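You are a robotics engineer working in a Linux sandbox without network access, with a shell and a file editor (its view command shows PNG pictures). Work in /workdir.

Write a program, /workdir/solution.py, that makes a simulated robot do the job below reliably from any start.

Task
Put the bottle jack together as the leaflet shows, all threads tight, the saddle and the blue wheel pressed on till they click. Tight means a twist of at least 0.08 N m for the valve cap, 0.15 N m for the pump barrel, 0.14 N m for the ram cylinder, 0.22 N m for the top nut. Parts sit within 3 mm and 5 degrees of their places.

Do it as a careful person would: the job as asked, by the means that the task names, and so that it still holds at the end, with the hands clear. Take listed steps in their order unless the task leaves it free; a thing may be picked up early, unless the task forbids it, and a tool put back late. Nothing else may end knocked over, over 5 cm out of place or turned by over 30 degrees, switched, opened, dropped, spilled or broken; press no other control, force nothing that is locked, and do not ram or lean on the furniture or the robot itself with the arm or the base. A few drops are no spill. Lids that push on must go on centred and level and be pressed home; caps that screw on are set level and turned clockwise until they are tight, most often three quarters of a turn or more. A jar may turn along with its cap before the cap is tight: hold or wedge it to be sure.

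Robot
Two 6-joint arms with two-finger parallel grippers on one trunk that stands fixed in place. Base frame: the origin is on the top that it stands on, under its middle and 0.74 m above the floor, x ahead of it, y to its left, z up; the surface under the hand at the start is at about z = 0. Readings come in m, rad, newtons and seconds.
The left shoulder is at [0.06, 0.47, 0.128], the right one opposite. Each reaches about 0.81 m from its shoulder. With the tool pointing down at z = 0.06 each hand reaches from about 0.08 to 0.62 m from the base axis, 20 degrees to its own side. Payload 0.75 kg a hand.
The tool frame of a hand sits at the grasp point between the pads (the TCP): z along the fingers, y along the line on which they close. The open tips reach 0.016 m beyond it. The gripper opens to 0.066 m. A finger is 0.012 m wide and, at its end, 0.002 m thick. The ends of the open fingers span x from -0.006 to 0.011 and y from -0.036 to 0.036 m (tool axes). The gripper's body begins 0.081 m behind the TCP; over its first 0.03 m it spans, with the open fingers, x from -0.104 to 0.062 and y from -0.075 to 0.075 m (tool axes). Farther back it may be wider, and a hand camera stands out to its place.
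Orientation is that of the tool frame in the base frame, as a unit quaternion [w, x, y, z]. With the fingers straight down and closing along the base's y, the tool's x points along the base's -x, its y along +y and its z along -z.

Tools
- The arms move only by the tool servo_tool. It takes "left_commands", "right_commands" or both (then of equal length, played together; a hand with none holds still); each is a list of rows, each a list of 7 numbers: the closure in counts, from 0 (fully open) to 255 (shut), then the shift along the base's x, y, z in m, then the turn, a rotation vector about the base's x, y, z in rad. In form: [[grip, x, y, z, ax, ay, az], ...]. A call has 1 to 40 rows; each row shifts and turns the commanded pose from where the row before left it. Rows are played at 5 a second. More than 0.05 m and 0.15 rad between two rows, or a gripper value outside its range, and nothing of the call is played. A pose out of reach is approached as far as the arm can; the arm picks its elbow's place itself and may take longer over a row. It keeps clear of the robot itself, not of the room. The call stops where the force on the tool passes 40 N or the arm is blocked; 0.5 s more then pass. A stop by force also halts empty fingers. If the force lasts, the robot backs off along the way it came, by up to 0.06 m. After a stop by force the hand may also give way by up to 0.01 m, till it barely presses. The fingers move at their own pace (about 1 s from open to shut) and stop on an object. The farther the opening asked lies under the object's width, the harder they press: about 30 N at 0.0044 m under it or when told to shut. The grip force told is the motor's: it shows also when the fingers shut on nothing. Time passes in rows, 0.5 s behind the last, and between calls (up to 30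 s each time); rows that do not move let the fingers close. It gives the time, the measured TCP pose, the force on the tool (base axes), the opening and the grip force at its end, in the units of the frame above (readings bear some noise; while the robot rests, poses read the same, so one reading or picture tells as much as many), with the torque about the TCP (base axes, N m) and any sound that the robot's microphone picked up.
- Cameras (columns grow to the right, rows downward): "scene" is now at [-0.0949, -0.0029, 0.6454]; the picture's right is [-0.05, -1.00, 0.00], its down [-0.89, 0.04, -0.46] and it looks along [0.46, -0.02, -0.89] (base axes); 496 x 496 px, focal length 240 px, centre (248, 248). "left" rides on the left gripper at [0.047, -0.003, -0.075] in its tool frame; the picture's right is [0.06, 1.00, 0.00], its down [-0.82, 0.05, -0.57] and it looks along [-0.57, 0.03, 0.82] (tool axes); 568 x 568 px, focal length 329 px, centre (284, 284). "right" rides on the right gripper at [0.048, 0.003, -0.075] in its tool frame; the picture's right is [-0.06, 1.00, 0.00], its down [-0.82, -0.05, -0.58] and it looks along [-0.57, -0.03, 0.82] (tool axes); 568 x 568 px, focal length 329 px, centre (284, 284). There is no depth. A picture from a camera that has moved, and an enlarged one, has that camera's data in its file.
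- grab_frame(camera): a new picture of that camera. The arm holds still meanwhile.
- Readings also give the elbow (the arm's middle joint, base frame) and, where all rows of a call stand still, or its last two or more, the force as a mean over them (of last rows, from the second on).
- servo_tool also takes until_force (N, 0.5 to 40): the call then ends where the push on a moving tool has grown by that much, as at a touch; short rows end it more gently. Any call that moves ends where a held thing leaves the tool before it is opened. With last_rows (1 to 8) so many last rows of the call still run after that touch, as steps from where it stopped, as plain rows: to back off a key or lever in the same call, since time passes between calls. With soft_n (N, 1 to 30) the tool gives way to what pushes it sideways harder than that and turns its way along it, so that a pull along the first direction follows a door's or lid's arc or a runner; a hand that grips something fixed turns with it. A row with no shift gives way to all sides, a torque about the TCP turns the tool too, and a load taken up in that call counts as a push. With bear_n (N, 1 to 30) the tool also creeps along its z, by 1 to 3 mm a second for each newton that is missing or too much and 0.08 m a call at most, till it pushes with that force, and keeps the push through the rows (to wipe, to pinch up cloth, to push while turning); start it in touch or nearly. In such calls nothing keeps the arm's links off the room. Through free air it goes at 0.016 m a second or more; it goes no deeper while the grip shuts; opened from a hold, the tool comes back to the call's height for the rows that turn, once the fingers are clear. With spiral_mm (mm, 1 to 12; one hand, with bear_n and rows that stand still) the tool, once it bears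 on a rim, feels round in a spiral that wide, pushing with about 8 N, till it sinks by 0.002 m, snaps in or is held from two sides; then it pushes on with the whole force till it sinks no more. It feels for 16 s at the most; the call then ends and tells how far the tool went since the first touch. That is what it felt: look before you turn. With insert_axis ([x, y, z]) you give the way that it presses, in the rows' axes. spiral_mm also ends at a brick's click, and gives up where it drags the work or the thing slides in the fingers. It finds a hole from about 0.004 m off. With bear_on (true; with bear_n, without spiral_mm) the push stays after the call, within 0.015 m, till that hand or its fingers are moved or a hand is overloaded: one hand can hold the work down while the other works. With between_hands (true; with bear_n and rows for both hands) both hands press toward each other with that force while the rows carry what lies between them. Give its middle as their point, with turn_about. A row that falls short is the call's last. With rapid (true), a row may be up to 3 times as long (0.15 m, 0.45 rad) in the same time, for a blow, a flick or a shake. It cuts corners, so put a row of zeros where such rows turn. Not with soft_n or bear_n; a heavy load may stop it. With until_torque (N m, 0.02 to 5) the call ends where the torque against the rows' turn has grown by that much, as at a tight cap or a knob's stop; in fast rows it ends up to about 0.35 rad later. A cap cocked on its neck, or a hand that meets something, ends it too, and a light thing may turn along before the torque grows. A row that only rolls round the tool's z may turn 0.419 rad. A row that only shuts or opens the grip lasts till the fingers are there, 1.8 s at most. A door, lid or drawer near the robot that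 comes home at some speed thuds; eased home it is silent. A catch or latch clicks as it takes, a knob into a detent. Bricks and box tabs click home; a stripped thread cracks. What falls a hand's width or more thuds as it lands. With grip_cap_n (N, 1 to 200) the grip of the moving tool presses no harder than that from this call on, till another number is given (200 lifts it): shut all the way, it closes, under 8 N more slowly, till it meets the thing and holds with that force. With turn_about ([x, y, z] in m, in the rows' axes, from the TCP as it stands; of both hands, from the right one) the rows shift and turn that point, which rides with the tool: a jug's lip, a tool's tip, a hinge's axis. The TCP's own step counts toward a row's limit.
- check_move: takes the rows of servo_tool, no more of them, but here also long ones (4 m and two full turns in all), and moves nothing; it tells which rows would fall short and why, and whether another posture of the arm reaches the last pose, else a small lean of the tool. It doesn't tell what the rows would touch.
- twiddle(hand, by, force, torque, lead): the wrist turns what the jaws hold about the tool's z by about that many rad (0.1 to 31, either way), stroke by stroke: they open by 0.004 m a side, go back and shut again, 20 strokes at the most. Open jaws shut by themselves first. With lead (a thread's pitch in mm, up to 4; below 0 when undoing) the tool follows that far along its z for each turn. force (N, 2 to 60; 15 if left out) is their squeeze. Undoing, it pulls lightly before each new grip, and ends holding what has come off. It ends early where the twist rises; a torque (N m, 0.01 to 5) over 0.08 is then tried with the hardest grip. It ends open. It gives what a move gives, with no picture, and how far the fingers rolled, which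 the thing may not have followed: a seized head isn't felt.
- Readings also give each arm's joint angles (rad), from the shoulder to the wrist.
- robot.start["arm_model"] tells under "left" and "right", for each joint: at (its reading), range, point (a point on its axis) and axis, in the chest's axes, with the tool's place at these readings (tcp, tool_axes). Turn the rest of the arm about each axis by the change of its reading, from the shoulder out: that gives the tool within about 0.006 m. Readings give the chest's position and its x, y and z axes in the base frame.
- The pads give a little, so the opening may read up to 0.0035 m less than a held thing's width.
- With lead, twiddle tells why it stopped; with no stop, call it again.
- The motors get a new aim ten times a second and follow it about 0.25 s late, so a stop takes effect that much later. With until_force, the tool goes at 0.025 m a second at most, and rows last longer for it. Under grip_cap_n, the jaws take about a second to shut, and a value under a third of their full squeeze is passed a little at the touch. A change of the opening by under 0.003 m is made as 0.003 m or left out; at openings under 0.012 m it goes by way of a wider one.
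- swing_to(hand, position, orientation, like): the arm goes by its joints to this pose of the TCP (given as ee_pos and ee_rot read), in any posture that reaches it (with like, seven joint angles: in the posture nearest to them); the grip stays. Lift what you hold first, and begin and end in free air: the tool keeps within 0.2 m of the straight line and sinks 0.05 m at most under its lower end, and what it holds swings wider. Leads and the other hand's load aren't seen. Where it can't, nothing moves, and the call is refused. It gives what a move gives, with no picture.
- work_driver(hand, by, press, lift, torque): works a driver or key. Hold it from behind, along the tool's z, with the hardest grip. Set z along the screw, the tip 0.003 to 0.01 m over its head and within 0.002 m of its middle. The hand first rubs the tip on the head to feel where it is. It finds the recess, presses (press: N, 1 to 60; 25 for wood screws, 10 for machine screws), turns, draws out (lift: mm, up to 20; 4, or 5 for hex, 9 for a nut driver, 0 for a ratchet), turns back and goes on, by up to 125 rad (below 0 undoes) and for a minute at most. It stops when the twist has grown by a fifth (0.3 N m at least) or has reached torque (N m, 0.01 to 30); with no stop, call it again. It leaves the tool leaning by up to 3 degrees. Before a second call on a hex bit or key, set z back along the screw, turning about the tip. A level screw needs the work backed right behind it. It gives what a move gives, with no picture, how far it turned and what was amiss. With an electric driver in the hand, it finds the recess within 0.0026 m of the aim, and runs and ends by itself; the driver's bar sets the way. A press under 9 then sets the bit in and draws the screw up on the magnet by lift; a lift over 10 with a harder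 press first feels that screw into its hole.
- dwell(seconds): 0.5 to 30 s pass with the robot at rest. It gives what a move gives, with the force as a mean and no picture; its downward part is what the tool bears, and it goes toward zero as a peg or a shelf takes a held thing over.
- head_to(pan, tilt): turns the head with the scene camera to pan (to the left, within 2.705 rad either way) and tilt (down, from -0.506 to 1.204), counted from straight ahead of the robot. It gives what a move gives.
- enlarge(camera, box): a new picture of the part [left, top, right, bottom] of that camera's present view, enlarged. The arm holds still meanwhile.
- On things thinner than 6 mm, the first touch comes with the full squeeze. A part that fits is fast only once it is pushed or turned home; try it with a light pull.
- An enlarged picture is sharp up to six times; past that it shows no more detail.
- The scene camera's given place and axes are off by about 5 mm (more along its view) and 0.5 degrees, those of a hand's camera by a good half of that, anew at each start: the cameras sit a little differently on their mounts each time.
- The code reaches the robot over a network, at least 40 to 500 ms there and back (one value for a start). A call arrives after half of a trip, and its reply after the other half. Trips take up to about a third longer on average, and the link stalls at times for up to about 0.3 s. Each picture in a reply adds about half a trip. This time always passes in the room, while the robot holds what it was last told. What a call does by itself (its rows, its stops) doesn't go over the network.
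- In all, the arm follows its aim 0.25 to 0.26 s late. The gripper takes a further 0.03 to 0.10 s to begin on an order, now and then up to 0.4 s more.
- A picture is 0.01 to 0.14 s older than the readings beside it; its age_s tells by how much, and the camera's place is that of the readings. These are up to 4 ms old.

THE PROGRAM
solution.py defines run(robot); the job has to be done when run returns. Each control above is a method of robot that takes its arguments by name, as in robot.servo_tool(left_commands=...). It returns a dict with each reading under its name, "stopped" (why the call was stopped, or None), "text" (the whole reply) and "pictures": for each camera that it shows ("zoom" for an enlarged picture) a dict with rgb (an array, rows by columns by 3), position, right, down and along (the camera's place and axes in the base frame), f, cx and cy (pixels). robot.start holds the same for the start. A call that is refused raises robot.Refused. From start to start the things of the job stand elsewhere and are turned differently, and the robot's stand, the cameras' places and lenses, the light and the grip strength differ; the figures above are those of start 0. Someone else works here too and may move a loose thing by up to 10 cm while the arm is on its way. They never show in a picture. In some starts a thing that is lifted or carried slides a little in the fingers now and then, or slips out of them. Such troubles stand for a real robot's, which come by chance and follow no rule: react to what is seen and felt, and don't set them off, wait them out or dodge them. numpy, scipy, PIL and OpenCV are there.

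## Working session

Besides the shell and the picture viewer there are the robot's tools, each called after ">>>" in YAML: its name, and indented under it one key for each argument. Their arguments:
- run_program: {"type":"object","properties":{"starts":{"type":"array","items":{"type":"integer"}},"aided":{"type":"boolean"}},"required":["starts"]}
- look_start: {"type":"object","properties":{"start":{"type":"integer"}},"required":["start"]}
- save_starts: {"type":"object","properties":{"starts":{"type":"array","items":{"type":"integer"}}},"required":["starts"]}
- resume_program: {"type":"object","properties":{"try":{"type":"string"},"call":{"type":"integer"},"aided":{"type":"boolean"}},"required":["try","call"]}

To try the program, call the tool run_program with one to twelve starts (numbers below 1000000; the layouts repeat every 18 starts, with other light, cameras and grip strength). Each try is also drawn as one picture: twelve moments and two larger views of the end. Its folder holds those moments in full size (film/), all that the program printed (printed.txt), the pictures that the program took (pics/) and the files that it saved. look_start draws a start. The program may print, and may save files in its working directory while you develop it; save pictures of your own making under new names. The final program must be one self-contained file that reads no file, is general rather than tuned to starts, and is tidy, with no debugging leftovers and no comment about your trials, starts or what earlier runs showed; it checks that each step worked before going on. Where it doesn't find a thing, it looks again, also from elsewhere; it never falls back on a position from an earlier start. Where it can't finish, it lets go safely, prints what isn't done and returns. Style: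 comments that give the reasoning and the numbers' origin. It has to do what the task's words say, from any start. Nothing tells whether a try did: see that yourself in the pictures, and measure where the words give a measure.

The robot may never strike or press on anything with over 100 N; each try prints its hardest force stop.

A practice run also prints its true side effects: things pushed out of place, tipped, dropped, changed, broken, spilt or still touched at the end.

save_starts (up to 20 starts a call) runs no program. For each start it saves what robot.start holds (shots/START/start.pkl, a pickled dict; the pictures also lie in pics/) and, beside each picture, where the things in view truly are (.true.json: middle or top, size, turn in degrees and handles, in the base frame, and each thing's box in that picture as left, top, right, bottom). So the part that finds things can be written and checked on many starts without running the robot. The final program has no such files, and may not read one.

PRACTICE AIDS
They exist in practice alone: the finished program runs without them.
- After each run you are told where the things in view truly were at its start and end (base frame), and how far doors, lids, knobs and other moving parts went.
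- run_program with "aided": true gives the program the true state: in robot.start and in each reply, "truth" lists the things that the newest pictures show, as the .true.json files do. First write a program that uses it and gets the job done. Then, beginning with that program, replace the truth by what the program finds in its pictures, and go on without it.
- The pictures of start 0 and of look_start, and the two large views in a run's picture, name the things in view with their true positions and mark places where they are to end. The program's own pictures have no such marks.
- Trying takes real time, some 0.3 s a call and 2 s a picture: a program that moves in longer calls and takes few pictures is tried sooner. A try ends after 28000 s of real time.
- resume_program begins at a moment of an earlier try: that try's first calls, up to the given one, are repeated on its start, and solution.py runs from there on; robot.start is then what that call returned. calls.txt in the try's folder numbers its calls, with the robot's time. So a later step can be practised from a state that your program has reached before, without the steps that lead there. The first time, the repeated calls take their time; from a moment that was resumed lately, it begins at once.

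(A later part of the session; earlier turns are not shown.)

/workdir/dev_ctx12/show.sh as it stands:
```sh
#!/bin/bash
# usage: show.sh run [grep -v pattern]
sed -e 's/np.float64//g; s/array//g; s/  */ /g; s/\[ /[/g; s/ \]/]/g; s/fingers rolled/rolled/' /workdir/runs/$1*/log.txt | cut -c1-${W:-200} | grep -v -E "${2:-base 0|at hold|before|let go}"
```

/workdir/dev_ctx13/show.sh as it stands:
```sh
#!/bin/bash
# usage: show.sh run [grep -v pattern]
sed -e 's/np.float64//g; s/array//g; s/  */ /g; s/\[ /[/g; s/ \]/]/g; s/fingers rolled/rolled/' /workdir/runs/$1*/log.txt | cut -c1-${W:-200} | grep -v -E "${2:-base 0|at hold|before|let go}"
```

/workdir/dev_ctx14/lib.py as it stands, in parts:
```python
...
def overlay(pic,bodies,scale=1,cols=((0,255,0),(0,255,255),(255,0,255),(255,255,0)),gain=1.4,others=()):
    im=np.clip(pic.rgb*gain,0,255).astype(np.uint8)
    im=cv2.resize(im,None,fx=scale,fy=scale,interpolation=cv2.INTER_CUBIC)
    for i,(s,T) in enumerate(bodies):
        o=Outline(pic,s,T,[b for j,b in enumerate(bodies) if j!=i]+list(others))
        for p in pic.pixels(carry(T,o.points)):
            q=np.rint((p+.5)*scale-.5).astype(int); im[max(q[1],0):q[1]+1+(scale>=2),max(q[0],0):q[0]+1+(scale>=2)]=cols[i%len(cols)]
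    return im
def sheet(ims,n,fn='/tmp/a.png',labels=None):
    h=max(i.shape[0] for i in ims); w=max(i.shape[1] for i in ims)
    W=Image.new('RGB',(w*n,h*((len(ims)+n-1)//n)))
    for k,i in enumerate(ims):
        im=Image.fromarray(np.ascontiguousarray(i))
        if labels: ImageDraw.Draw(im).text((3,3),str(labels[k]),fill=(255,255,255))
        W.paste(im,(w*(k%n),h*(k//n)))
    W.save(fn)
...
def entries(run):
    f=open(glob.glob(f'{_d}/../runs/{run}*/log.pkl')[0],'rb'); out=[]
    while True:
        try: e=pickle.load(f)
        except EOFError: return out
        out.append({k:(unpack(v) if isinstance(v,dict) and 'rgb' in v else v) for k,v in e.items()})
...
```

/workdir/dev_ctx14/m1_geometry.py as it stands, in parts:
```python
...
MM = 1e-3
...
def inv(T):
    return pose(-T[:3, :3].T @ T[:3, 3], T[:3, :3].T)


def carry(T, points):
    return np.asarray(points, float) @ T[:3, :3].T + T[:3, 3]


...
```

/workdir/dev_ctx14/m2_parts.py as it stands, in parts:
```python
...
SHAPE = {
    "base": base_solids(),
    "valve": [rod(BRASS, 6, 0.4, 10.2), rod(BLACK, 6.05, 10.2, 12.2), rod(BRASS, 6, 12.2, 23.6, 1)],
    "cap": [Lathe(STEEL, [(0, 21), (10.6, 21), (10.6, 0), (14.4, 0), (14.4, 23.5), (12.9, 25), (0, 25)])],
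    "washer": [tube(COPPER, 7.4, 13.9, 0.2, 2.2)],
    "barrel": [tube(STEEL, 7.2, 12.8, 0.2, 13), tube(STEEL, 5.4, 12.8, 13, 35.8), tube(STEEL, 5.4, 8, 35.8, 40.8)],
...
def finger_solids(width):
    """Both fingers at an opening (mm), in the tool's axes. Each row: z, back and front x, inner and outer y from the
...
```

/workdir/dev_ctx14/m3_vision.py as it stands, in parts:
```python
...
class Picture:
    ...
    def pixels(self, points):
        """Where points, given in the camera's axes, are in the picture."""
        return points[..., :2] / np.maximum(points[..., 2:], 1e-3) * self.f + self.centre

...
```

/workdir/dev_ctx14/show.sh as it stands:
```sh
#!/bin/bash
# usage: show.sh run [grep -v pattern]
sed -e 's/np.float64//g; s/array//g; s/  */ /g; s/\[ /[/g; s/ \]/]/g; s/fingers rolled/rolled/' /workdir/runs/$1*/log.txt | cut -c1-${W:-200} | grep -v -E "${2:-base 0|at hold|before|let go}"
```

```bash
cd /workdir/dev; export OMP_NUM_THREADS=1; cat > /tmp/t.py <<'E'
from lib import *
ims=[];L=[]
for run,cs in (('052_start124',(147,153,214)),('052_start120',(177,)),('052_start88',(141,)),('052_start111',(None,))):
    E=entries(run)
    for e,b in zip(E,E[1:]):
        if e['text'].startswith('load washer') and (e['call'] in cs or cs==(None,) and not any('111' in l for l in L)) and 'Tc' in b:
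            pic=e['pic']; f=(finger_solids(round(e['width']/MM)),inv(e['mount']))
            im=overlay(pic,[(SHAPE['washer'],inv(e['mount'])@e['seen']),(SHAPE['base'],b['Tc']),f],scale=3,gain=1.2)
            c=pic.pixels(carry(inv(e['mount'])@e['seen'],[[0,0,0]]))[0]*3; x,y=int(c[0]),int(c[1])
            ims.append(im[y-230:y+230,x-230:x+230]); L.append('%s %d'%(run,e['call']))
            print(L[-1],e['text'][:170])
sheet(ims,3,labels=L)
E
python3 - < /tmp/t.py; W=200 ./show.sh 052_start88 "zzz" | awk -F'[][]' '$2>=128 && $2<=152' | grep -v advance
```

```text
052_start124 147 load washer False 26.700 (np.float64(0.02), array([ 0.44, -0.05,  0.13,  0.  , -0.02, -0.  ])) (np.float64(0.39), array([ 1.79, -1.19, -0.03,  0.12, -0.2 , -0.04]))
052_start124 153 load washer False 26.700 (np.float64(0.46), array([ 0.06, -0.14, -0.21, -0.02, -0.05,  0.  ])) (np.float64(0.46), array([ 0.29, -0.19, -0.65, -0.14, -0.06,  0.03]))
052_start124 214 load washer False 26.100 (np.float64(0.49), array([ 0.1 , -0.04, -0.13, -0.03, -0.07,  0.01])) (np.float64(0.48), array([ 0.25, -0.08, -0.4 , -0.13, -0.19,  0.03]))
052_start120 177 load washer False 26.500 (np.float64(0.37), array([-0.04, -0.2 ,  0.34,  0.01,  0.03,  0.  ])) (np.float64(0.41), array([-0.4 , -0.12,  0.93,  0.03,  0.15,  0.01]))
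052_start111 73 load washer False 26.700 (np.float64(0.49), array([ 0.03, -0.45,  0.22,  0.01,  0.02, -0.  ])) (np.float64(0.5), array([-0.05, -0.47,  0.37,  0.06,  0.04, -0.01]))
[128] bear left 5.9 side [-0.16 -0.07 0.] tilt [0.44 0.32 0.03] F [-0.66 1.56 3.27] w 26.2 
[129] bear left 5.4 side [-0.07 0.1 0.] tilt [0.43 0.48 0.05] F [-0.9 2.24 3.42] w 26.2 
[130] bear left 4.9 side [-0.07 0.11 0.] tilt [0.43 0.48 0.05] F [-0.88 2.57 3.67] w 26.2 
[132] load washer True 26.200 ((0.27), ([-0.1 , 0.01, -0.17, -0. , 0.01, -0.])) ((0.38), ([0.24, -0.1 , -1.82, 0.05, -4.2 , 0.]))
[132] washer tilt 3.709
[133] RESULT washer ok 0.000 left 4.421 [([65.0, -1.0, 24.0], 9, 97.0)] 30
[140] load washer True 26.200 ((0.35), ([-0.12, 0.01, 0.03, 0. , -0.01, -0.])) ((0.46), ([-0.92, -0.1 , 1.39, -0.05, -42.24, -0.02]))
[140] base 0.661 [0.75 0.23 -0.27 -0.02 0.03 0.2]
[141] RESULT washer TROUBLE 1.000 the washer has swivelled in the fingers [([68.0, -2.0, 60.0], 5, 97.0)]
[151] refresh True []
[151] stock []
[152] RESULT washer TROUBLE 0.000 there is no place to set the washer down [([-427.0, 25.0, 294.0], 13, 0.0)]
```

View /tmp/a.png

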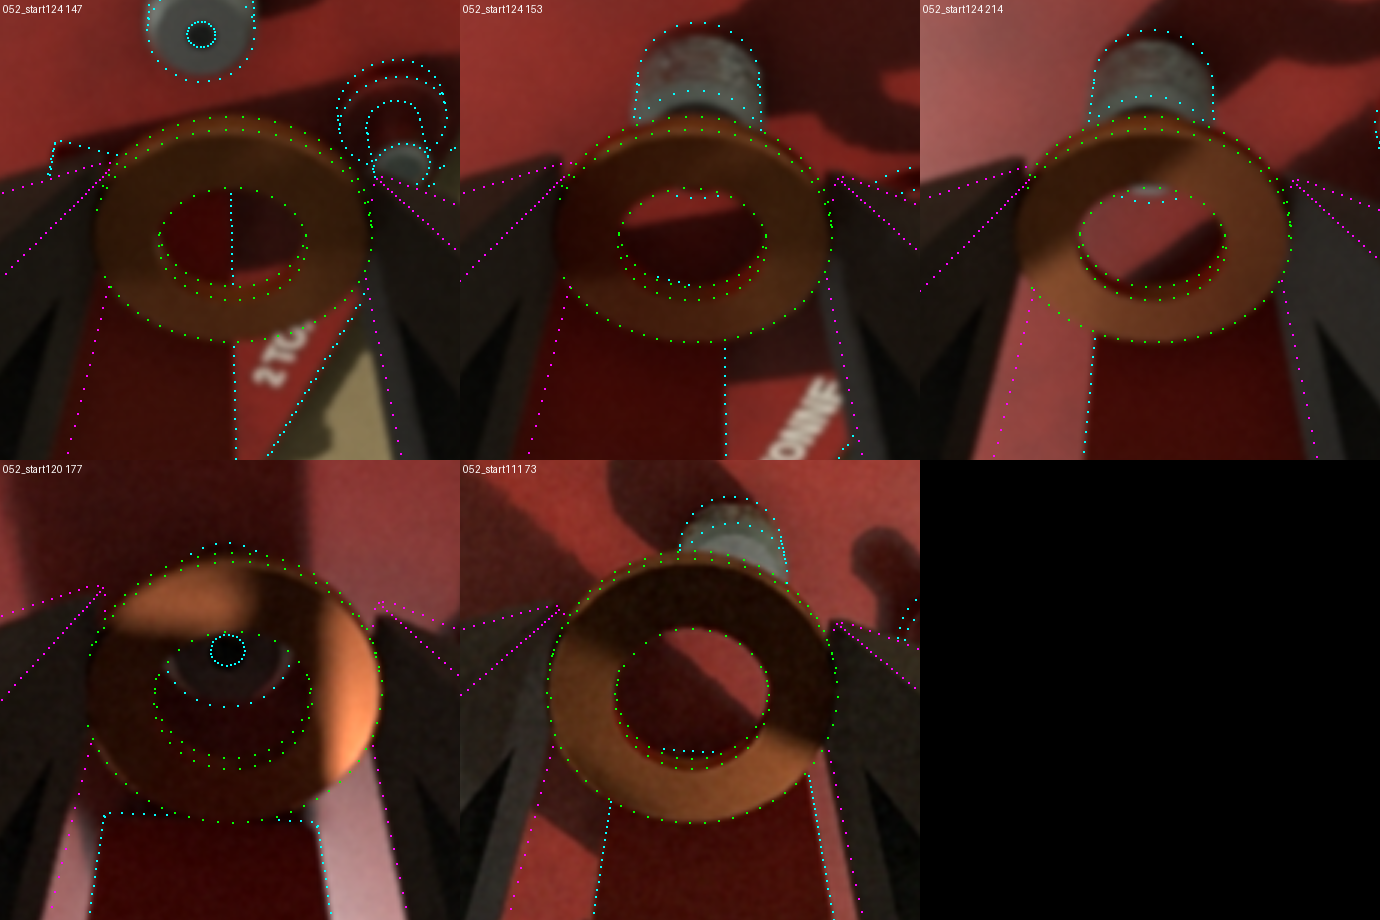

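```bash
cd /workdir/dev; ls; wc -l m[0-9]*.py; cat mk.sh; cat build.sh
```

```text
ax.py
ba.py
basefit.pkl
basefit.py
basefit2.py
basefit3.pkl
basefit3.py
build.sh
cal.pkl
cl.py
cq.py
devhead.py
dims.txt
ed.py
fing.py
fing2.py
jt.py
kin.py
kin2.py
landed.py
layouts.pkl
lib.py
m1_geometry.py
m2_parts.py
m3_vision.py
m4_find.py
m5_arm.py
m6_room.py
m7_bench.py
m8_plan.py
m9_job.py
mk.sh
show.sh
snaps.py
strokes.py
t_cal.py
t_cal2.py
t_cal3.py
t_cal4.py
t_dims.py
t_fake.py
t_find.py
t_fric.py
t_guard.py
t_heavy.py
t_hue.py
t_hyst.py
t_load.py
t_pin.py
t_plan.py
t_rests.py
t_room.py
t_seal.py
t_site.py
t_slide.py
t_step.py
t_suit.py
t_sv.py
t_sv2.py
t_sv3.py
t_sv4.py
t_sv5.py
t_why.py
tr.py
v.py
x_c.py
x_close.py
x_common.py
x_drag.py
x_guard.py
x_hook.py
x_probe.py
x_raw.py
x_ring.py
x_ring2.py
x_step.py
x_steps.py
x_sv.py
x_test.py
x_wash.py
zs.py
   259 m1_geometry.py
   144 m2_parts.py
   135 m3_vision.py
   229 m4_find.py
   228 m5_arm.py
   142 m6_room.py
   385 m7_bench.py
   407 m8_plan.py
   870 m9_job.py
  2799 total
#!/bin/bash
# usage: mk.sh fresh|statefile [python run on job before work]  -> dev solution
cd /workdir/dev
if [ "$1" = fresh ]; then init="pass"; else init="job = restore(Job, job.robot, '/workdir/runs/$1')"; fi
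cat > x_steps.py <<F


def begin(job):
    $init
    ${2:-pass}
    return job
F
./build.sh x_steps.py
#!/bin/bash
# usage: build.sh exp.py  -> dev solution with logging
cd /workdir/dev; cat m[0-9]*.py devhead.py x_common.py $1 > ../solution.py; python3 -m py_compile ../solution.py && rm -rf ../__pycache__ && echo built
```

```bash
cd /workdir/dev; cat m9*.py
```

```text
# ---------------------------------------------------------------- handling things

SPRINGINESS = 0.87 * MM   # how far the aim lies beyond a touch for each newton
TIPS = np.array([3, 0, 16.6]) * MM   # the middle between the fingertips, in the tool's axes


class Hands(Bench):
    """Taking things up, setting them down and sliding the base."""

    def lookout(self, arm, thing, tool):
        """Joint angles from which to look at a thing before it is taken: on the way in, unless the
        view from there is too flat or too close to tell where it lies."""
        room, poses = self.room(arm), [drawn_back(tool, 0.07)]
        for far, lean in itertools.product((0.19, 0.25), (0, 0.3, -0.3, 0.6, -0.6)):
            rot = turn(tool[:3, 1] * lean) @ swing(tool[:3, 2], -Z) @ tool[:3, :3]
            poses.append(pose(thing.centre - rot @ carry(arm.mount, [0, -0.2 * far, far]), rot))
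        for T in poses:
            camera, q = T @ arm.mount, arm.joints(T)
            seen = carry(inv(camera) @ thing.T, skin_of(thing.kind))
            if (unit(thing.centre - camera[:3, 3])[2] < -0.7 and np.mean(np.abs(seen[:, :2] / seen[:, 2:]).max(axis=1) < 0.8) > 0.9
                    and (T is poses[0] or leeway(q) > 0 and room.clearance(q, OPEN) > 0.015)):
                return q
        return arm.joints(poses[0])

    def refind(self, arm, thing, tool):
        """Correct a loose thing's pose from a picture by the hand that is to take it."""
        solids = SHAPE[thing.kind]
        self.travel(arm, self.lookout(arm, thing, tool))
        for again in (False, True):
            pic = self.go_and_look(arm, thing.centre, 0.22) if again else arm.look()
            if pic is None:
                break
            others = seen_by(pic, self.bodies(without=[thing])) + arm.in_view()
            reach = 0.025 * pic.f / np.linalg.norm(thing.centre - pic.T[:3, 3])
            score, T = settle(pic, solids, thing.T, reach, others)
            # From afar, the ends of these are hard to tell apart.
            if thing.kind in ("barrel", "lever", "ram") and abs(T[2, 2]) < 0.5:
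                other_way = settle(pic, solids, spun(solids, T, HALF), 6, others)
                log("other way", other_way[0])
                if other_way[0] > score + 0.02:
                    score, T = other_way
            log("refind", thing.kind, score, (T - thing.T)[:3, 3] * 1e3, turn_of(T @ inv(thing.T))[2] / DEG, pic=pic, kind=thing.kind, T=T, width=arm.width, mount=arm.mount)
            # From the side, the ram may be seen before the leaflet, which is as grey as it is.
            if score > (0.72 if thing.kind == "ram" and not again else 0.62):
                thing.T = T
                return
        self.loose.remove(thing)
        self.refuted.append(thing)
        raise Trouble("the %s is not where it was" % thing.kind)

    @staticmethod
    def seal_in_hand(arm, pic, held, twists, slide):
        """How well a seal is seen near that pose in the fingers, and its pose there. It may have
        slid by some mm, and rolled about its wall by about one of these angles, far side up."""
        fingers, pads = arm.in_view(load=False), inv(held) @ pose(PAD)

        def fitted(start, twist, swivel, reaches):
            T = prior = start @ pads @ pose(rot=np.array([twist, swivel, 0]) * DEG) @ inv(pads)
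            for reach in reaches:
                T, share, _ = fit(pic, SHAPE["seal"], T, [slide * MM] * 3 + [5 * DEG] * 3, fingers, reach, prior, pads)
            return share, T

        trials = [fitted(inv(arm.mount) @ held, -np.sign(held[1, 3]) * twist, 0, (12, 7, 4)) for twist in twists]
        # The fit is apt to catch on the wrong one of the ring's close edges, which leaves the share under 0.68.
        for _ in range(4):
            share, T = max(trials, key=lambda trial: trial[0])
            trials += [fitted(T, *turns, (7, 4)) for turns in ((5, 0), (-5, 0), (0, 6), (0, -6)) if share < 0.68]
        log("seal in hand", share, arm.width * 1e3, step_between(pose(PAD), arm.mount @ T @ pads) * ([1e3] * 3 + [1 / DEG] * 3), pic=pic, kind="seal", held=held, seen=arm.mount @ T, mount=arm.mount, width=arm.width)
        return share, arm.mount @ T

    def check_seal(self, arm, pic):
        """Correct the seal's pose in the fingers, and tell whether it has left the one that it was meant to have."""
        thing, held = arm.load
        share, seen = self.seal_in_hand(arm, pic, held, (0, 10, 20, 30, 40), 2)
        arm.load = thing, seen if share > 0.55 else held
        return share < 0.55 or seen[:3, 2] @ inv(hold_on(arm.hold))[:3, 2] < np.cos(12 * DEG)

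    def check_load(self, arm, pic):
        """Correct the load's pose in the fingers, and tell whether it has swivelled between
        them. It is taken to have moved only where that fits the picture clearly better."""
        thing, held = arm.load
        if thing.kind == "seal":
            return self.check_seal(arm, pic)
        prior, pads, fingers = inv(arm.mount) @ held, inv(held) @ pose(PAD), arm.in_view(load=False)
        solids = SHAPE[thing.kind]

        whole = Outline(pic, solids, prior, fingers).weight.sum() + 1e-9

        def fitted(start, slide, swivel, reaches):
            T, doubt = start, [slide * MM, min(slide, 1.2) * 0.6 * MM, slide * MM, min(swivel, 1) * DEG, swivel * DEG, min(swivel, 1) * DEG]
            for reach in reaches:
                T, share, _ = fit(pic, solids, T, doubt, fingers, reach, start, pads)
            # A quarter of any outline finds edges by chance, and a pose that shows less of it proves less.
            return (share - 0.25) * min(1, Outline(pic, solids, T, fingers).weight.sum() / whole), T

        first, trials = fitted(prior, 0.7, 0.4, (6, 4)), [fitted(prior, 3, 3 if heavy(arm) else 1, (20, 10, 4))]
        # The flutes on the wheel's rim would pass for its edges at a swivel.
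        if first[0] < 0.35 and arm.jolted and thing.kind != "wheel":
            trials += [fitted(prior @ pads @ pose(rot=Y * swivel * DEG) @ inv(pads), 2, 6, (10, 4)) for swivel in range(-40, 41, 8)]
        elif first[0] < 0.35:
            trials += [fitted(shifted(prior, -pic.T[2, :3] * by), 3, 1, (10, 4)) for by in (0.005, 0.01)]
        second = max(trials, key=lambda trial: trial[0])
        seen = arm.mount @ (second if second[0] > first[0] + 0.08 else first)[1]
        log("load", thing.kind, arm.jolted, arm.width * 1e3, *[(round(s, 2), step_between(pose(PAD), arm.mount @ T @ pads) * ([1e3] * 3 + [1 / DEG] * 3)) for s, T in (first, second)], pic=pic, kind=thing.kind, held=held, seen=seen, mount=arm.mount, width=arm.width)
        arm.load = thing, seen
        swivel = wrap(np.arctan2(seen[0, 2], -seen[2, 2]) - arm.hold.lean)
        if abs(swivel) > 5 * DEG:
            arm.hold = arm.hold._replace(lean=arm.hold.lean + swivel)
        return abs(swivel) > 5 * DEG

    def check_base(self, arm, pic, earlier=None):
        """Correct the base's place. Gives its pose as seen from here, which takes in what the arm's own is still
        off by. From close up there may be too little of it to see; what was seen just before then holds."""
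        others = seen_by(pic, self.bodies(without=[self.base])) + arm.in_view()
        T = prior = inv(pic.T) @ self.base.T
        if len(Outline(pic, self.base.solids, T, others).points) < 60:
            log("base out of view")
            return self.base.T
        for reach in (12, 5):
            T, share, _ = fit(pic, self.base.solids, T, [4 * MM, 4 * MM, 1.5 * MM, 0.3 * DEG, 0.3 * DEG, 2 * DEG], others, reach, prior)
        seen = pic.T @ T
        log("base", share, step_between(self.base.T, seen) * ([1e3] * 3 + [1 / DEG] * 3), pic=pic, Tc=T, mount=arm.mount, width=arm.width, n=len(self.to_fit))
        if share < 0.35:
            if earlier is None:
                raise Trouble("the base is not where it was")
            return earlier
        self.base.T = upright(seen)
        return seen

    def close_on(self, arm, tool, kind, without=()):
        """Go in to a hold, with the fingers as far open as there is room for, and close them."""
        width, room = HOLDS[kind][0] * MM, self.room(arm, without)
        way = [arm.joints(drawn_back(tool, by)) for by in (0, 0.015)]
        arm.open_to(width + next((more for more in (0.018, 0.013) if all(
            room.clearance(q, min(OPEN, width + more), enough=MM, table=False) >= MM for q in way)), 0.008))
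        if arm.off(drawn_back(tool, 0.07), TIPS) > 0.022:
            self.travel(arm, arm.joints(drawn_back(tool, 0.07)))
        arm.line_to(drawn_back(tool, 0.025))
        arm.settle_at(drawn_back(tool, 0.025), 2.5 * MM)
        arm.settle_at(tool, 0.8 * MM)
        arm.settle_at(tool, 1.5 * MM)
        log("at hold", step_between(tool, arm.T) * 1e3)
        if kind in RINGS and arm.hold.station == FLUSH:
            self.bear(arm, -Z, 2)
        # Under the full squeeze the fingers' edges would sink into a seal; 2 mm under its width gives some 12 N.
        arm.grip(0 if kind != "seal" else 0.004 if arm.hold.cant else 0.0025)
        log("gripped", arm.width * 1e3, step_between(tool, arm.T) * 1e3)

    def pick(self, thing, move):
        """Take a thing up, unless it turns out to lie so differently that the
        move has to be planned anew. A seal that hangs askew is put back."""
        arm, width = move.arm, HOLDS[thing.kind][0] * MM
        thing.T, arm.hold, arm.jolted = move.start.T, move.hold, False
        self.park(self.other(arm))
        arm.open_to(width + 0.018)
        self.refind(arm, thing, move.take)
        hold = inv(move.start.T) @ move.take
        site = Site({arm: self.room(arm, [thing])}, thing.kind, thing.T)
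        strain, way = site.strain(arm, thing.T @ hold)
        if strain == np.inf or site.squeeze(arm, way) == np.inf or np.linalg.norm(turn_of(inv(move.start.T) @ thing.T)) > 0.5:
            return False
        self.close_on(arm, thing.T @ hold, thing.kind, [thing])
        self.loose.remove(thing)
        self.lifted.add(thing.kind)
        if abs(arm.width - width) > min(3.5 * MM, 0.7 * width):
            raise Trouble("the fingers did not close on the %s" % thing.kind)
        held = inv(arm.T) @ thing.T
        # The fingers have brought it into the middle between them.
        arm.load = thing, shifted(held, -Y * carry(held, carry(hold, PAD))[1])
        self.ease(arm)
        # The first millimetres go slowly and straight, off the washer's peg and clear of the neighbours.
        start = arm.T
        for height in (0.006, 0.013):
            arm.step_to(shifted(start, Z * height))
        # Under a load the arm trails its aim by centimetres.
        arm.settle_at(shifted(start, Z * 0.04), 6 * MM)
        if thing.kind == "seal" and self.check_seal(arm, arm.look()):
            self.set_down(arm)
        return arm.load is not None

    def aim(self, arm, S, tool):
        """The tool's pose that puts its load at S, turned about the load's axis so as to be like tool."""
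        thing, held = arm.load
        spin = yaw_of(inv(S) @ tool @ held)
        if thing.kind == "lever":
            spin = np.round(spin / HALF) * HALF
        return S @ pose(rot=Z * spin) @ inv(held)

    def bear(self, arm, way, force, seconds=1.0, **options):
        arm.push = -way[2] * force
        return arm.play([STILL] * round(seconds * 5), bear_n=force, insert_axis=[float(v) for v in way], **options)

    @staticmethod
    def wriggle(arm, tool, wide, sink=0.0, **options):
        """Sweep the load to and fro about where it is with the tool at that pose, by so many mm along the tool's x and y, while
        the aim sinks. Only the wrist does that, as the big joints' friction would make the hand bob. The load trails by some 1.5 mm."""
        marks = np.sin(np.outer(np.linspace(0, FULL, 41), (6, 5))) * wide * MM
        marks[1:] += ((tool - arm.T) @ arm.load[1])[:2, 3] @ arm.T[:2, :2]
        steps = np.diff(marks, axis=0) @ arm.T[:3, :2].T
        return arm.play(np.c_[steps - Z * sink / len(steps), np.cross(arm.T[:3, 2], steps) / HAND], **options)

    def press(self, arm, tool, force, done=lambda: False):
        """Press straight down over a pose of the tool, up to a force. Bearing down strays by a millimetre
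        for each 4 N, so it goes in steps that take that out. Gives how far over that pose the hand gets."""
        wound = np.zeros(6)
        for _ in range(24):
            if done() or arm.force[2] > force:
                break
            wound += arm.step_to(shifted(tool, Z * ((arm.T - tool)[2, 3] - 0.003)))
            log("press", (arm.T - tool)[:3, 3] * 1e3, arm.force)
        arm.play([STILL] * 4)
        height = (arm.T - tool)[2, 3]
        arm.shift_aim(-wound)
        return height

    def ease(self, arm):
        """Take the downward push off, so that the hand doesn't lurch when it opens. What the
        reading has beyond the push that was asked for is the joints' friction."""
        push, arm.push = min(arm.force[2], arm.push + 1), 0
        if push > 2:
            arm.play([np.r_[Z * push * SPRINGINESS, 0, 0, 0]])

    def let_go(self, arm):
        self.ease(arm)
        load, arm.load, width = arm.load, None, arm.width
        if load or arm.closure == 255:
            arm.grip(opening(width))
        log("let go", arm.T[:3, 3] * 1e3, arm.force)
        if load and load[0].kind == "seal":
            self.shed_seal(arm, shifted(load[1], Y * np.sign(load[1][1, 3]) * (arm.width - width) / 2))
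        self.draw_back(arm)

    def shed_seal(self, arm, held):
        """Rubber may cling to the finger inside it, at that pose. Its weight peels
        it off by and by, so the hand waits at its place till it is seen to be gone."""
        start = arm.T
        for _ in range(6):
            for by in (0.005, 0.012):
                arm.step_to(drawn_back(start, by))
            share, held = self.seal_in_hand(arm, arm.look(), held, (0, -12, -24, -36), 1)
            if share < 0.6:
                return
            arm.settle_at(start)
            arm.play([STILL] * 40)

    def draw_back(self, arm):
        # The first millimetres go in steps, as the hand strays sideways when it sets off.
        start, room = arm.T, self.room(arm)
        for by in (0.005, 0.012):
            arm.step_to(drawn_back(start, by))
        ends = [q for q in (arm.joints(drawn_back(start, by)) for by in (0.045, 0.065, 0.085)) if leeway(q) > -0.05]
        if ends:
            arm.line_to(tool_at(arm.shoulder, next((q for q in ends if room.clearance(q, arm.width) > 0.012), ends[-1])))

    def put(self, arm, S, tool):
        """Set the load down on the table."""
        thing, _ = arm.load
        self.travel(arm, arm.joints(shifted(self.aim(arm, S, tool), Z * 0.04)))
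        self.check_load(arm, arm.look())
        tool = self.aim(arm, S, tool)
        arm.line_to(shifted(tool, Z * 0.012), speed=0.012)
        arm.settle_at(shifted(tool, Z * 0.003), 1.5 * MM)
        reply = self.bear(arm, -Z, 2, 1.4)
        log("put", state(arm, tool, Z, reply))
< truncated lines 267-601 >
...5], arm.joints(start)[5]]], speed=0.08, rapid=True)
            arm.settle_at(start, 1.2 * MM, PAD, tries=4)
            arm.grip(0)
            if abs(arm.width - size * MM) > (8 if kind == "nut" else 3.5) * MM:
                raise Trouble("the fingers did not close on the %s" % kind)
            # A stop takes a quarter of a second, so the end of the thread is neared slowly.
            by, brisk = min(high - back, HALF), 0.9 * thread - turned
            by, speed = (min(by, brisk), 0.035) if brisk > 0.3 and not stops else (by, 0.01)
            before, roll, twist = arm.T, arm.q[5], arm.twist
            reply = arm.follow([arm.joints(rolled(before, angle, angle / thread * seat.short + MM))
                                for angle in np.linspace(0, by, 12)[1:]], speed, until_torque=1.5 * torque)
            gain = arm.q[5] - roll
            turned += gain
            if gain > 0.3:
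                square = shifted(square, self.off_axis(before, arm.T, square))
            log("stroke", turned, "twist", twist, arm.twist, "off", step_between(start, before)[:3] * 1e3, (carry(arm.T, PAD) - carry(before, PAD)) * 1e3, "sq", (carry(square, PAD) - carry(self.base.T, seat.T[:3, 3]))[:2] * 1e3, arm.force, arm.width * 1e3, (reply["stopped"] or "")[:20], reply["text"].count("heard"))
            # One stop might be a rub. The thread is at its end when a fresh grip gets no farther than
            # the pads and joints give; thrice, if it should be longer than it has been so far.
            stops = stops + 1 if reply["stopped"] else 0
            firm = firm + 1 if stops and gain < 0.45 else 0
            if stops >= 2 and firm >= (1 if turned > 0.75 * thread else 3):
                return arm.grip(width)
            if turned > 2 * thread:
                break
        raise Trouble("the %s does not get tight" % kind)

    @staticmethod
    def off_axis(before, after, square):
        """By how much to shift the hand for its next stroke. The last one went round the part's true axis, which
        moves if the base does, and ended with that axis between the pads. Along them, it may lie on their middle 2.5 mm."""
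        R, (a, b, aimed) = (after @ inv(before))[:2, :2], (carry(T, PAD)[:2] for T in (before, after, square))
        along = before[:2, 0] @ (np.linalg.solve(np.eye(2) - R, b - R @ a) - aimed)
        shifts = 0.7 * (along - np.clip(along, -1.5 * MM, MM)), 0.8 * after[:2, 1] @ (b - aimed)
        return np.r_[np.c_[before[:2, 0], after[:2, 1]] @ np.clip(shifts, -2 * MM, 2 * MM), 0]

    def reach_over(self, seat, station, width, leans=(0,)):
        """Bring an empty hand over a part that is on its seat. Gives the arm, and its tool's pose for that place on the part."""
        site = seat_site(rooms_of(self, self.bodies()), Seat(seat.kind, seat.T[:3, 3] / MM, 20), self.base)
        site.width = width
        cost, tool, arm = min(((*site.best(arm, Hold(station, lean * DEG)), arm) for arm in self.arms.values() for lean in leans),
                              key=lambda offer: offer[0] + 0.3 * np.linalg.norm(offer[2].T[:3, 3] - site.T[:3, 3]))
        if cost == np.inf:
            raise Trouble("no hand can get at the %s" % seat.kind)
        log("reach over", seat.kind, cost, arm.side, (inv(self.base.T) @ tool)[:2, 0])
        hold = inv(self.base.T) @ tool
        self.park(self.other(arm))
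        self.travel(arm, arm.joints(drawn_back(tool, 0.045)))
        arm.grip(opening(width))
        return arm, self.check_base(arm, arm.look()) @ hold

    def centre_seal(self, arm, tool, off):
        """Close the fingers round a seal that lies off its spigot by that much, as nearly along that as there is room
        for. tool has its tips on the seal's seat. On the tank, they reach under that for a side that hangs down.
        Gives the tool's pose as it has been turned, or None if the seal jams the fingers."""
        room, tips = self.room(arm), carry(tool, TIPS)
        low, aside = Z * (0.002 if tips[2] < 0.05 else -0.006), 0.5 * off
        tools = [pose(tips + low, Z * roll) @ pose(-tips) @ tool for roll in np.arange(-90, 91, 15) * DEG]
        ways = [(T, arm.joints(shifted(T, aside))) for T in tools if np.linalg.norm(off) > 2.2 * MM]
        tool = max((T for T, q in ways if leeway(q) > 0 and room.clearance(q, OPEN, enough=MM) > 0.5 * MM),
                   key=lambda T: abs(T[:3, 1] @ off), default=shifted(tool, low))
        arm.follow([np.r_[arm.q[:5], arm.joints(tool)[5]]])
        for height in (0.018, 0):
            arm.settle_at(shifted(tool, aside + Z * height), 1.5 * MM)
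        arm.settle_at(tool, 0.8 * MM)
        arm.grip(0.053)
        log("centred", off * 1e3, tool[:2, 1], (arm.T - tool)[:3, 3] * 1e3, arm.width * 1e3, arm.force)
        closed = arm.width < 54.7 * MM
        arm.grip(0.062)
        arm.step_to(shifted(tool, Z * 0.022 - low))
        return shifted(tool, -low) if closed else None

    def tamp_seal(self, arm, tool, shift):
        """Press the seal down with both tips on its wall, that many mm to one side of its
        middle if there is room. Gives how high over its seat they end, and leaves them over it."""
        room, width = self.room(arm), 2 * WALL * MM - MM
        for shift in shift * np.array([1, 0.8, 0.6, 0]):
            at, width = nudged(tool, [shift * MM, 0, 0, 0, 0, 0]), (2 * np.sqrt(WALL ** 2 - shift ** 2) - 1) * MM
            if room.clearance(arm.joints(shifted(at, Z * 0.004)), width, enough=MM, tips=False) > 0:
                break
        arm.grip(width)
        arm.settle_at(shifted(at, Z * 0.019), 0.6 * MM)
        height = self.press(arm, at, 24)
        log("pressed", shift, height * 1e3)
        for by in (0.01, 0.022):
            arm.step_to(shifted(at, Z * by))
        return height

    def press_seal(self, arm, seat):
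        """Centre the seal on its spigot and press it down, till the tips end its thickness of 4 mm over
        its seat and it is not seen to lie aside. One that has jammed askew is rocked free. Tells whether it is home."""
        lie, height = self.look_at(seat, arm), 0
        for _ in range(4):
            arm, tool = self.reach_over(seat, 10, 0.056)
            tool = shifted(tool, carry(self.base.T, seat.T[:3, 3]) - carry(tool, TIPS))
            tool = self.centre_seal(arm, tool, np.zeros(3) if lie is None else self.base.T[:3, :2] @ lie[:2, 3])
            shifts, height = (17, -17, 0) if height > 6.5 * MM else (0,), 0
            for shift in () if tool is None else shifts:
                height = self.tamp_seal(arm, tool, shift)
            self.draw_back(arm)
            lie = self.look_at(seat, arm)
            if 2.5 * MM < height < 6.5 * MM and (lie is None or np.linalg.norm(lie[:2, 3]) < 2.2 * MM):
                return True
            if lie is None and height < 2.5 * MM:
                break
        return False

    def click(self, arm, seat):
        """Press the part on till it clicks, which takes up to 25 N: in the fingers, and where they slide on it, with their tips."""
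        for force in (12, 19) if arm and arm.load else ():
            if arm.clicks == self.clicks:
                reply = self.bear(arm, -Z, force, 2.4)
                log("press", force, state2(arm, arm.T, Z, reply))
        if arm and arm.clicks > self.clicks:
            return arm
        if arm:
            self.let_go(arm)
        top = 2 * middle(SHAPE[seat.kind])[2]
        arm, tool = self.reach_over(seat, top / MM + 7, 0.006, (0, 15, -15, 30, -30))
        tool = shifted(tool, carry(self.base.T @ seat.T, Z * top) - carry(tool, TIPS))
        arm.grip(0.006)
        arm.settle_at(shifted(tool, Z * (seat.short + 0.004)))
        clicks = arm.clicks
        height = self.press(arm, tool, 32, lambda: arm.clicks > clicks)
        log("tips", height * 1e3, arm.clicks - clicks)
        # One that has clicked before stays silent, but then the tips get down to its seated height.
        if arm.clicks == clicks and height > 0.7 * seat.short:
            raise Trouble("the %s does not click" % seat.kind)
        return arm

    def how_it_lies(self, arm, seat, pic):
        """How well a picture shows the part at its seat, or in one of the ways in which it may be amiss there, and its pose in the seat's axes."""
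        base = inv(pic.T) @ self.check_base(arm, pic)
        others, home, trials = [(self.base.solids, base)] + arm.in_view(), base @ seat.T, []
        for start, play in [(np.eye(4), 0.6)] + [(T, 1.5) for T in AMISS.get(seat.kind, ())]:
            T = prior = home @ start
            for reach in (8, 4):
                T, share, _ = fit(pic, SHAPE[seat.kind], T, [play * MM, play * MM, 2.5 * MM, 2 * play * DEG, 2 * play * DEG,
                                                             (2 if seat.kind == "lever" else 20) * DEG], others, reach, prior)
            trials.append((share, inv(home) @ T))
        best = max(trials, key=lambda trial: trial[0])
        log("seated", seat.kind, trials[0][0], best[0], best[1][:3, 3] * 1e3, np.arccos(min(1, best[1][2, 2])) / DEG, pic=pic, Tc=home @ best[1], base=base, kind=seat.kind, n=len(self.to_fit), mount=arm.mount, width=arm.width)
        return max(trials, key=lambda trial: trial[0])

    def look_at(self, seat, arm):
        """The part's pose in its seat's axes, or None if it is not seen there. The hand that has just left it looks
        first; where that leaves doubt, the nearer hand looks from two sides. Up to 45 % of its outline may find edges
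        at an empty seat in one view, but hardly in most."""
        place, views = carry(self.base.T @ seat.T, middle(SHAPE[seat.kind])), []
        for along in [None] * bool(arm) + [unit(self.base.T[:3, :3] @ [0, side, -1.5]) for side in (1, -1)]:
            if along is not None:
                arm = self.nearer_arm(place)
            pic = arm.look() if along is None else self.go_and_look(arm, place, 0.16, along)
            with contextlib.suppress(Trouble):
                views += [self.how_it_lies(arm, seat, pic)] if pic else []
            if views and views[-1][0] > 0.5:
                return views[-1][1]
        if not views:
            raise Trouble("the base is not where it was")
        if np.median([share for share, _ in views]) > 0.38:
            return max(views, key=lambda view: view[0])[1]
        return None

    def lies_right(self, arm, seat):
        """Whether the part is seen on its seat. A washer or lever that is amiss there is taken up again."""
        lie = self.look_at(seat, arm)
        if lie is not None and seat.kind in AMISS and (abs(lie[2, 3]) > 4 * MM or lie[2, 2] < np.cos(15 * DEG)):
            self.placed = False
            self.loose.append(Thing(seat.kind, self.base.T @ seat.T @ lie))
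            self.fetch(seat)
            return False
        return lie is not None

    def fit_part(self, seat):
        arm = None
        if not self.placed:
            arm, tool = self.insert(seat)
            self.placed = True
        if seat.kind in SCREWED:
            if arm is None:
                arm, tool = self.reach_over(seat, HOLDS[seat.kind][1][0], HOLDS[seat.kind][0] * MM)
            self.screw(arm, seat, tool)
        elif seat.kind in CLICKED:
            arm = self.click(arm, seat)
        elif seat.kind == "tank" and arm:
            self.bear(arm, -Z, 12, 2)   # firmly onto its seal
        elif seat.kind == "lever" and arm:
            self.push_lever_home(arm, seat, tool)
        if arm:
            self.let_go(arm)
        if not (self.press_seal if seat.kind == "seal" else self.lies_right)(arm, seat):
            self.placed = False
            raise Trouble("the %s is not on its seat" % seat.kind)
        self.base.fitted = self.base.fitted + seat.solids
        self.to_fit.pop(0)
        self.placed = False
        for arm in self.arms.values():
            arm.mishaps.clear()

    def recover(self, seat, regrip):
        """After a trouble: get clear, and find out where everything is."""
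        for arm in self.arms.values():
            if not self.parked(arm):
                self.last_seen = arm.T[:3, 3]
                arm.mishaps.append(arm.T)
                self.placed &= not arm.load
                self.withdraw(arm, seat)
        self.refresh()
        for arm in self.arms.values():
            if heavy(arm) or arm.load and regrip:
                self.set_down(arm)
        self.measure_base()
        if seat.kind != "seal" and (self.placed or seat.kind in self.missing()):
            self.placed = self.look_at(seat, None) is not None
        self.search(any_rest=True)
        # A thin seal is hard to tell from the edges of its seat. If it is nowhere else, the fingers feel for it there.
        self.placed |= seat.kind == "seal" and "seal" in self.missing()

    def work(self):
        """Go through the steps. A step that goes wrong is tried again from what is then seen."""
        failures, settled = 0, False
        while self.to_fit:
            seat = self.to_fit[0]
            try:
                if failures:
                    self.recover(seat, regrip=failures % 2 == 0)
                if not settled and not any(arm.load for arm in self.arms.values()):
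                    self.place_base()
                    settled = True
                    save(self, "placed")  # DEV
                self.fit_part(seat)
                failures = 0
                save(self, str(len(STEPS) - len(self.to_fit) - 1))  # DEV
            except Trouble as trouble:
                print("Trouble with the %s: %s." % (seat.kind, trouble))
                log("TROUBLE", trouble)
                failures, settled = failures + 1, False
                save(self, "trouble%d" % Spy.calls)  # DEV
                if failures > 7 or max(arm.clock for arm in self.arms.values()) > PATIENCE:
                    raise

    def leave(self):
        """End with empty hands that are clear of everything. A load for which
        there is no good place is lowered till it touches, and let go there."""
        for arm in self.arms.values():
            with contextlib.suppress(Trouble):
                if self.to_fit and not self.parked(arm):
                    self.withdraw(arm, self.to_fit[0])
                if arm.load:
                    self.set_down(arm)
            with contextlib.suppress(Trouble):
                if arm.load:
                    self.park(arm)
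                    for _ in range(4):
                        self.bear(arm, -Z, 3, 6)
                    self.let_go(arm)
                self.park(arm)


def run(robot):
    robot = Spy(robot)  # DEV
    job = Job(robot)
    try:
        job = begin(job)  # DEV
        job.survey() if job.base.T is None else None  # DEV
        job.work()
        print("The jack is put together.")
    except (Trouble, robot.Refused) as trouble:
        print("Stopped, as %s. Not fitted: %s." % (trouble, ", ".join(seat.kind for seat in job.to_fit)))
    if job.base.T is not None:
        job.leave()
```

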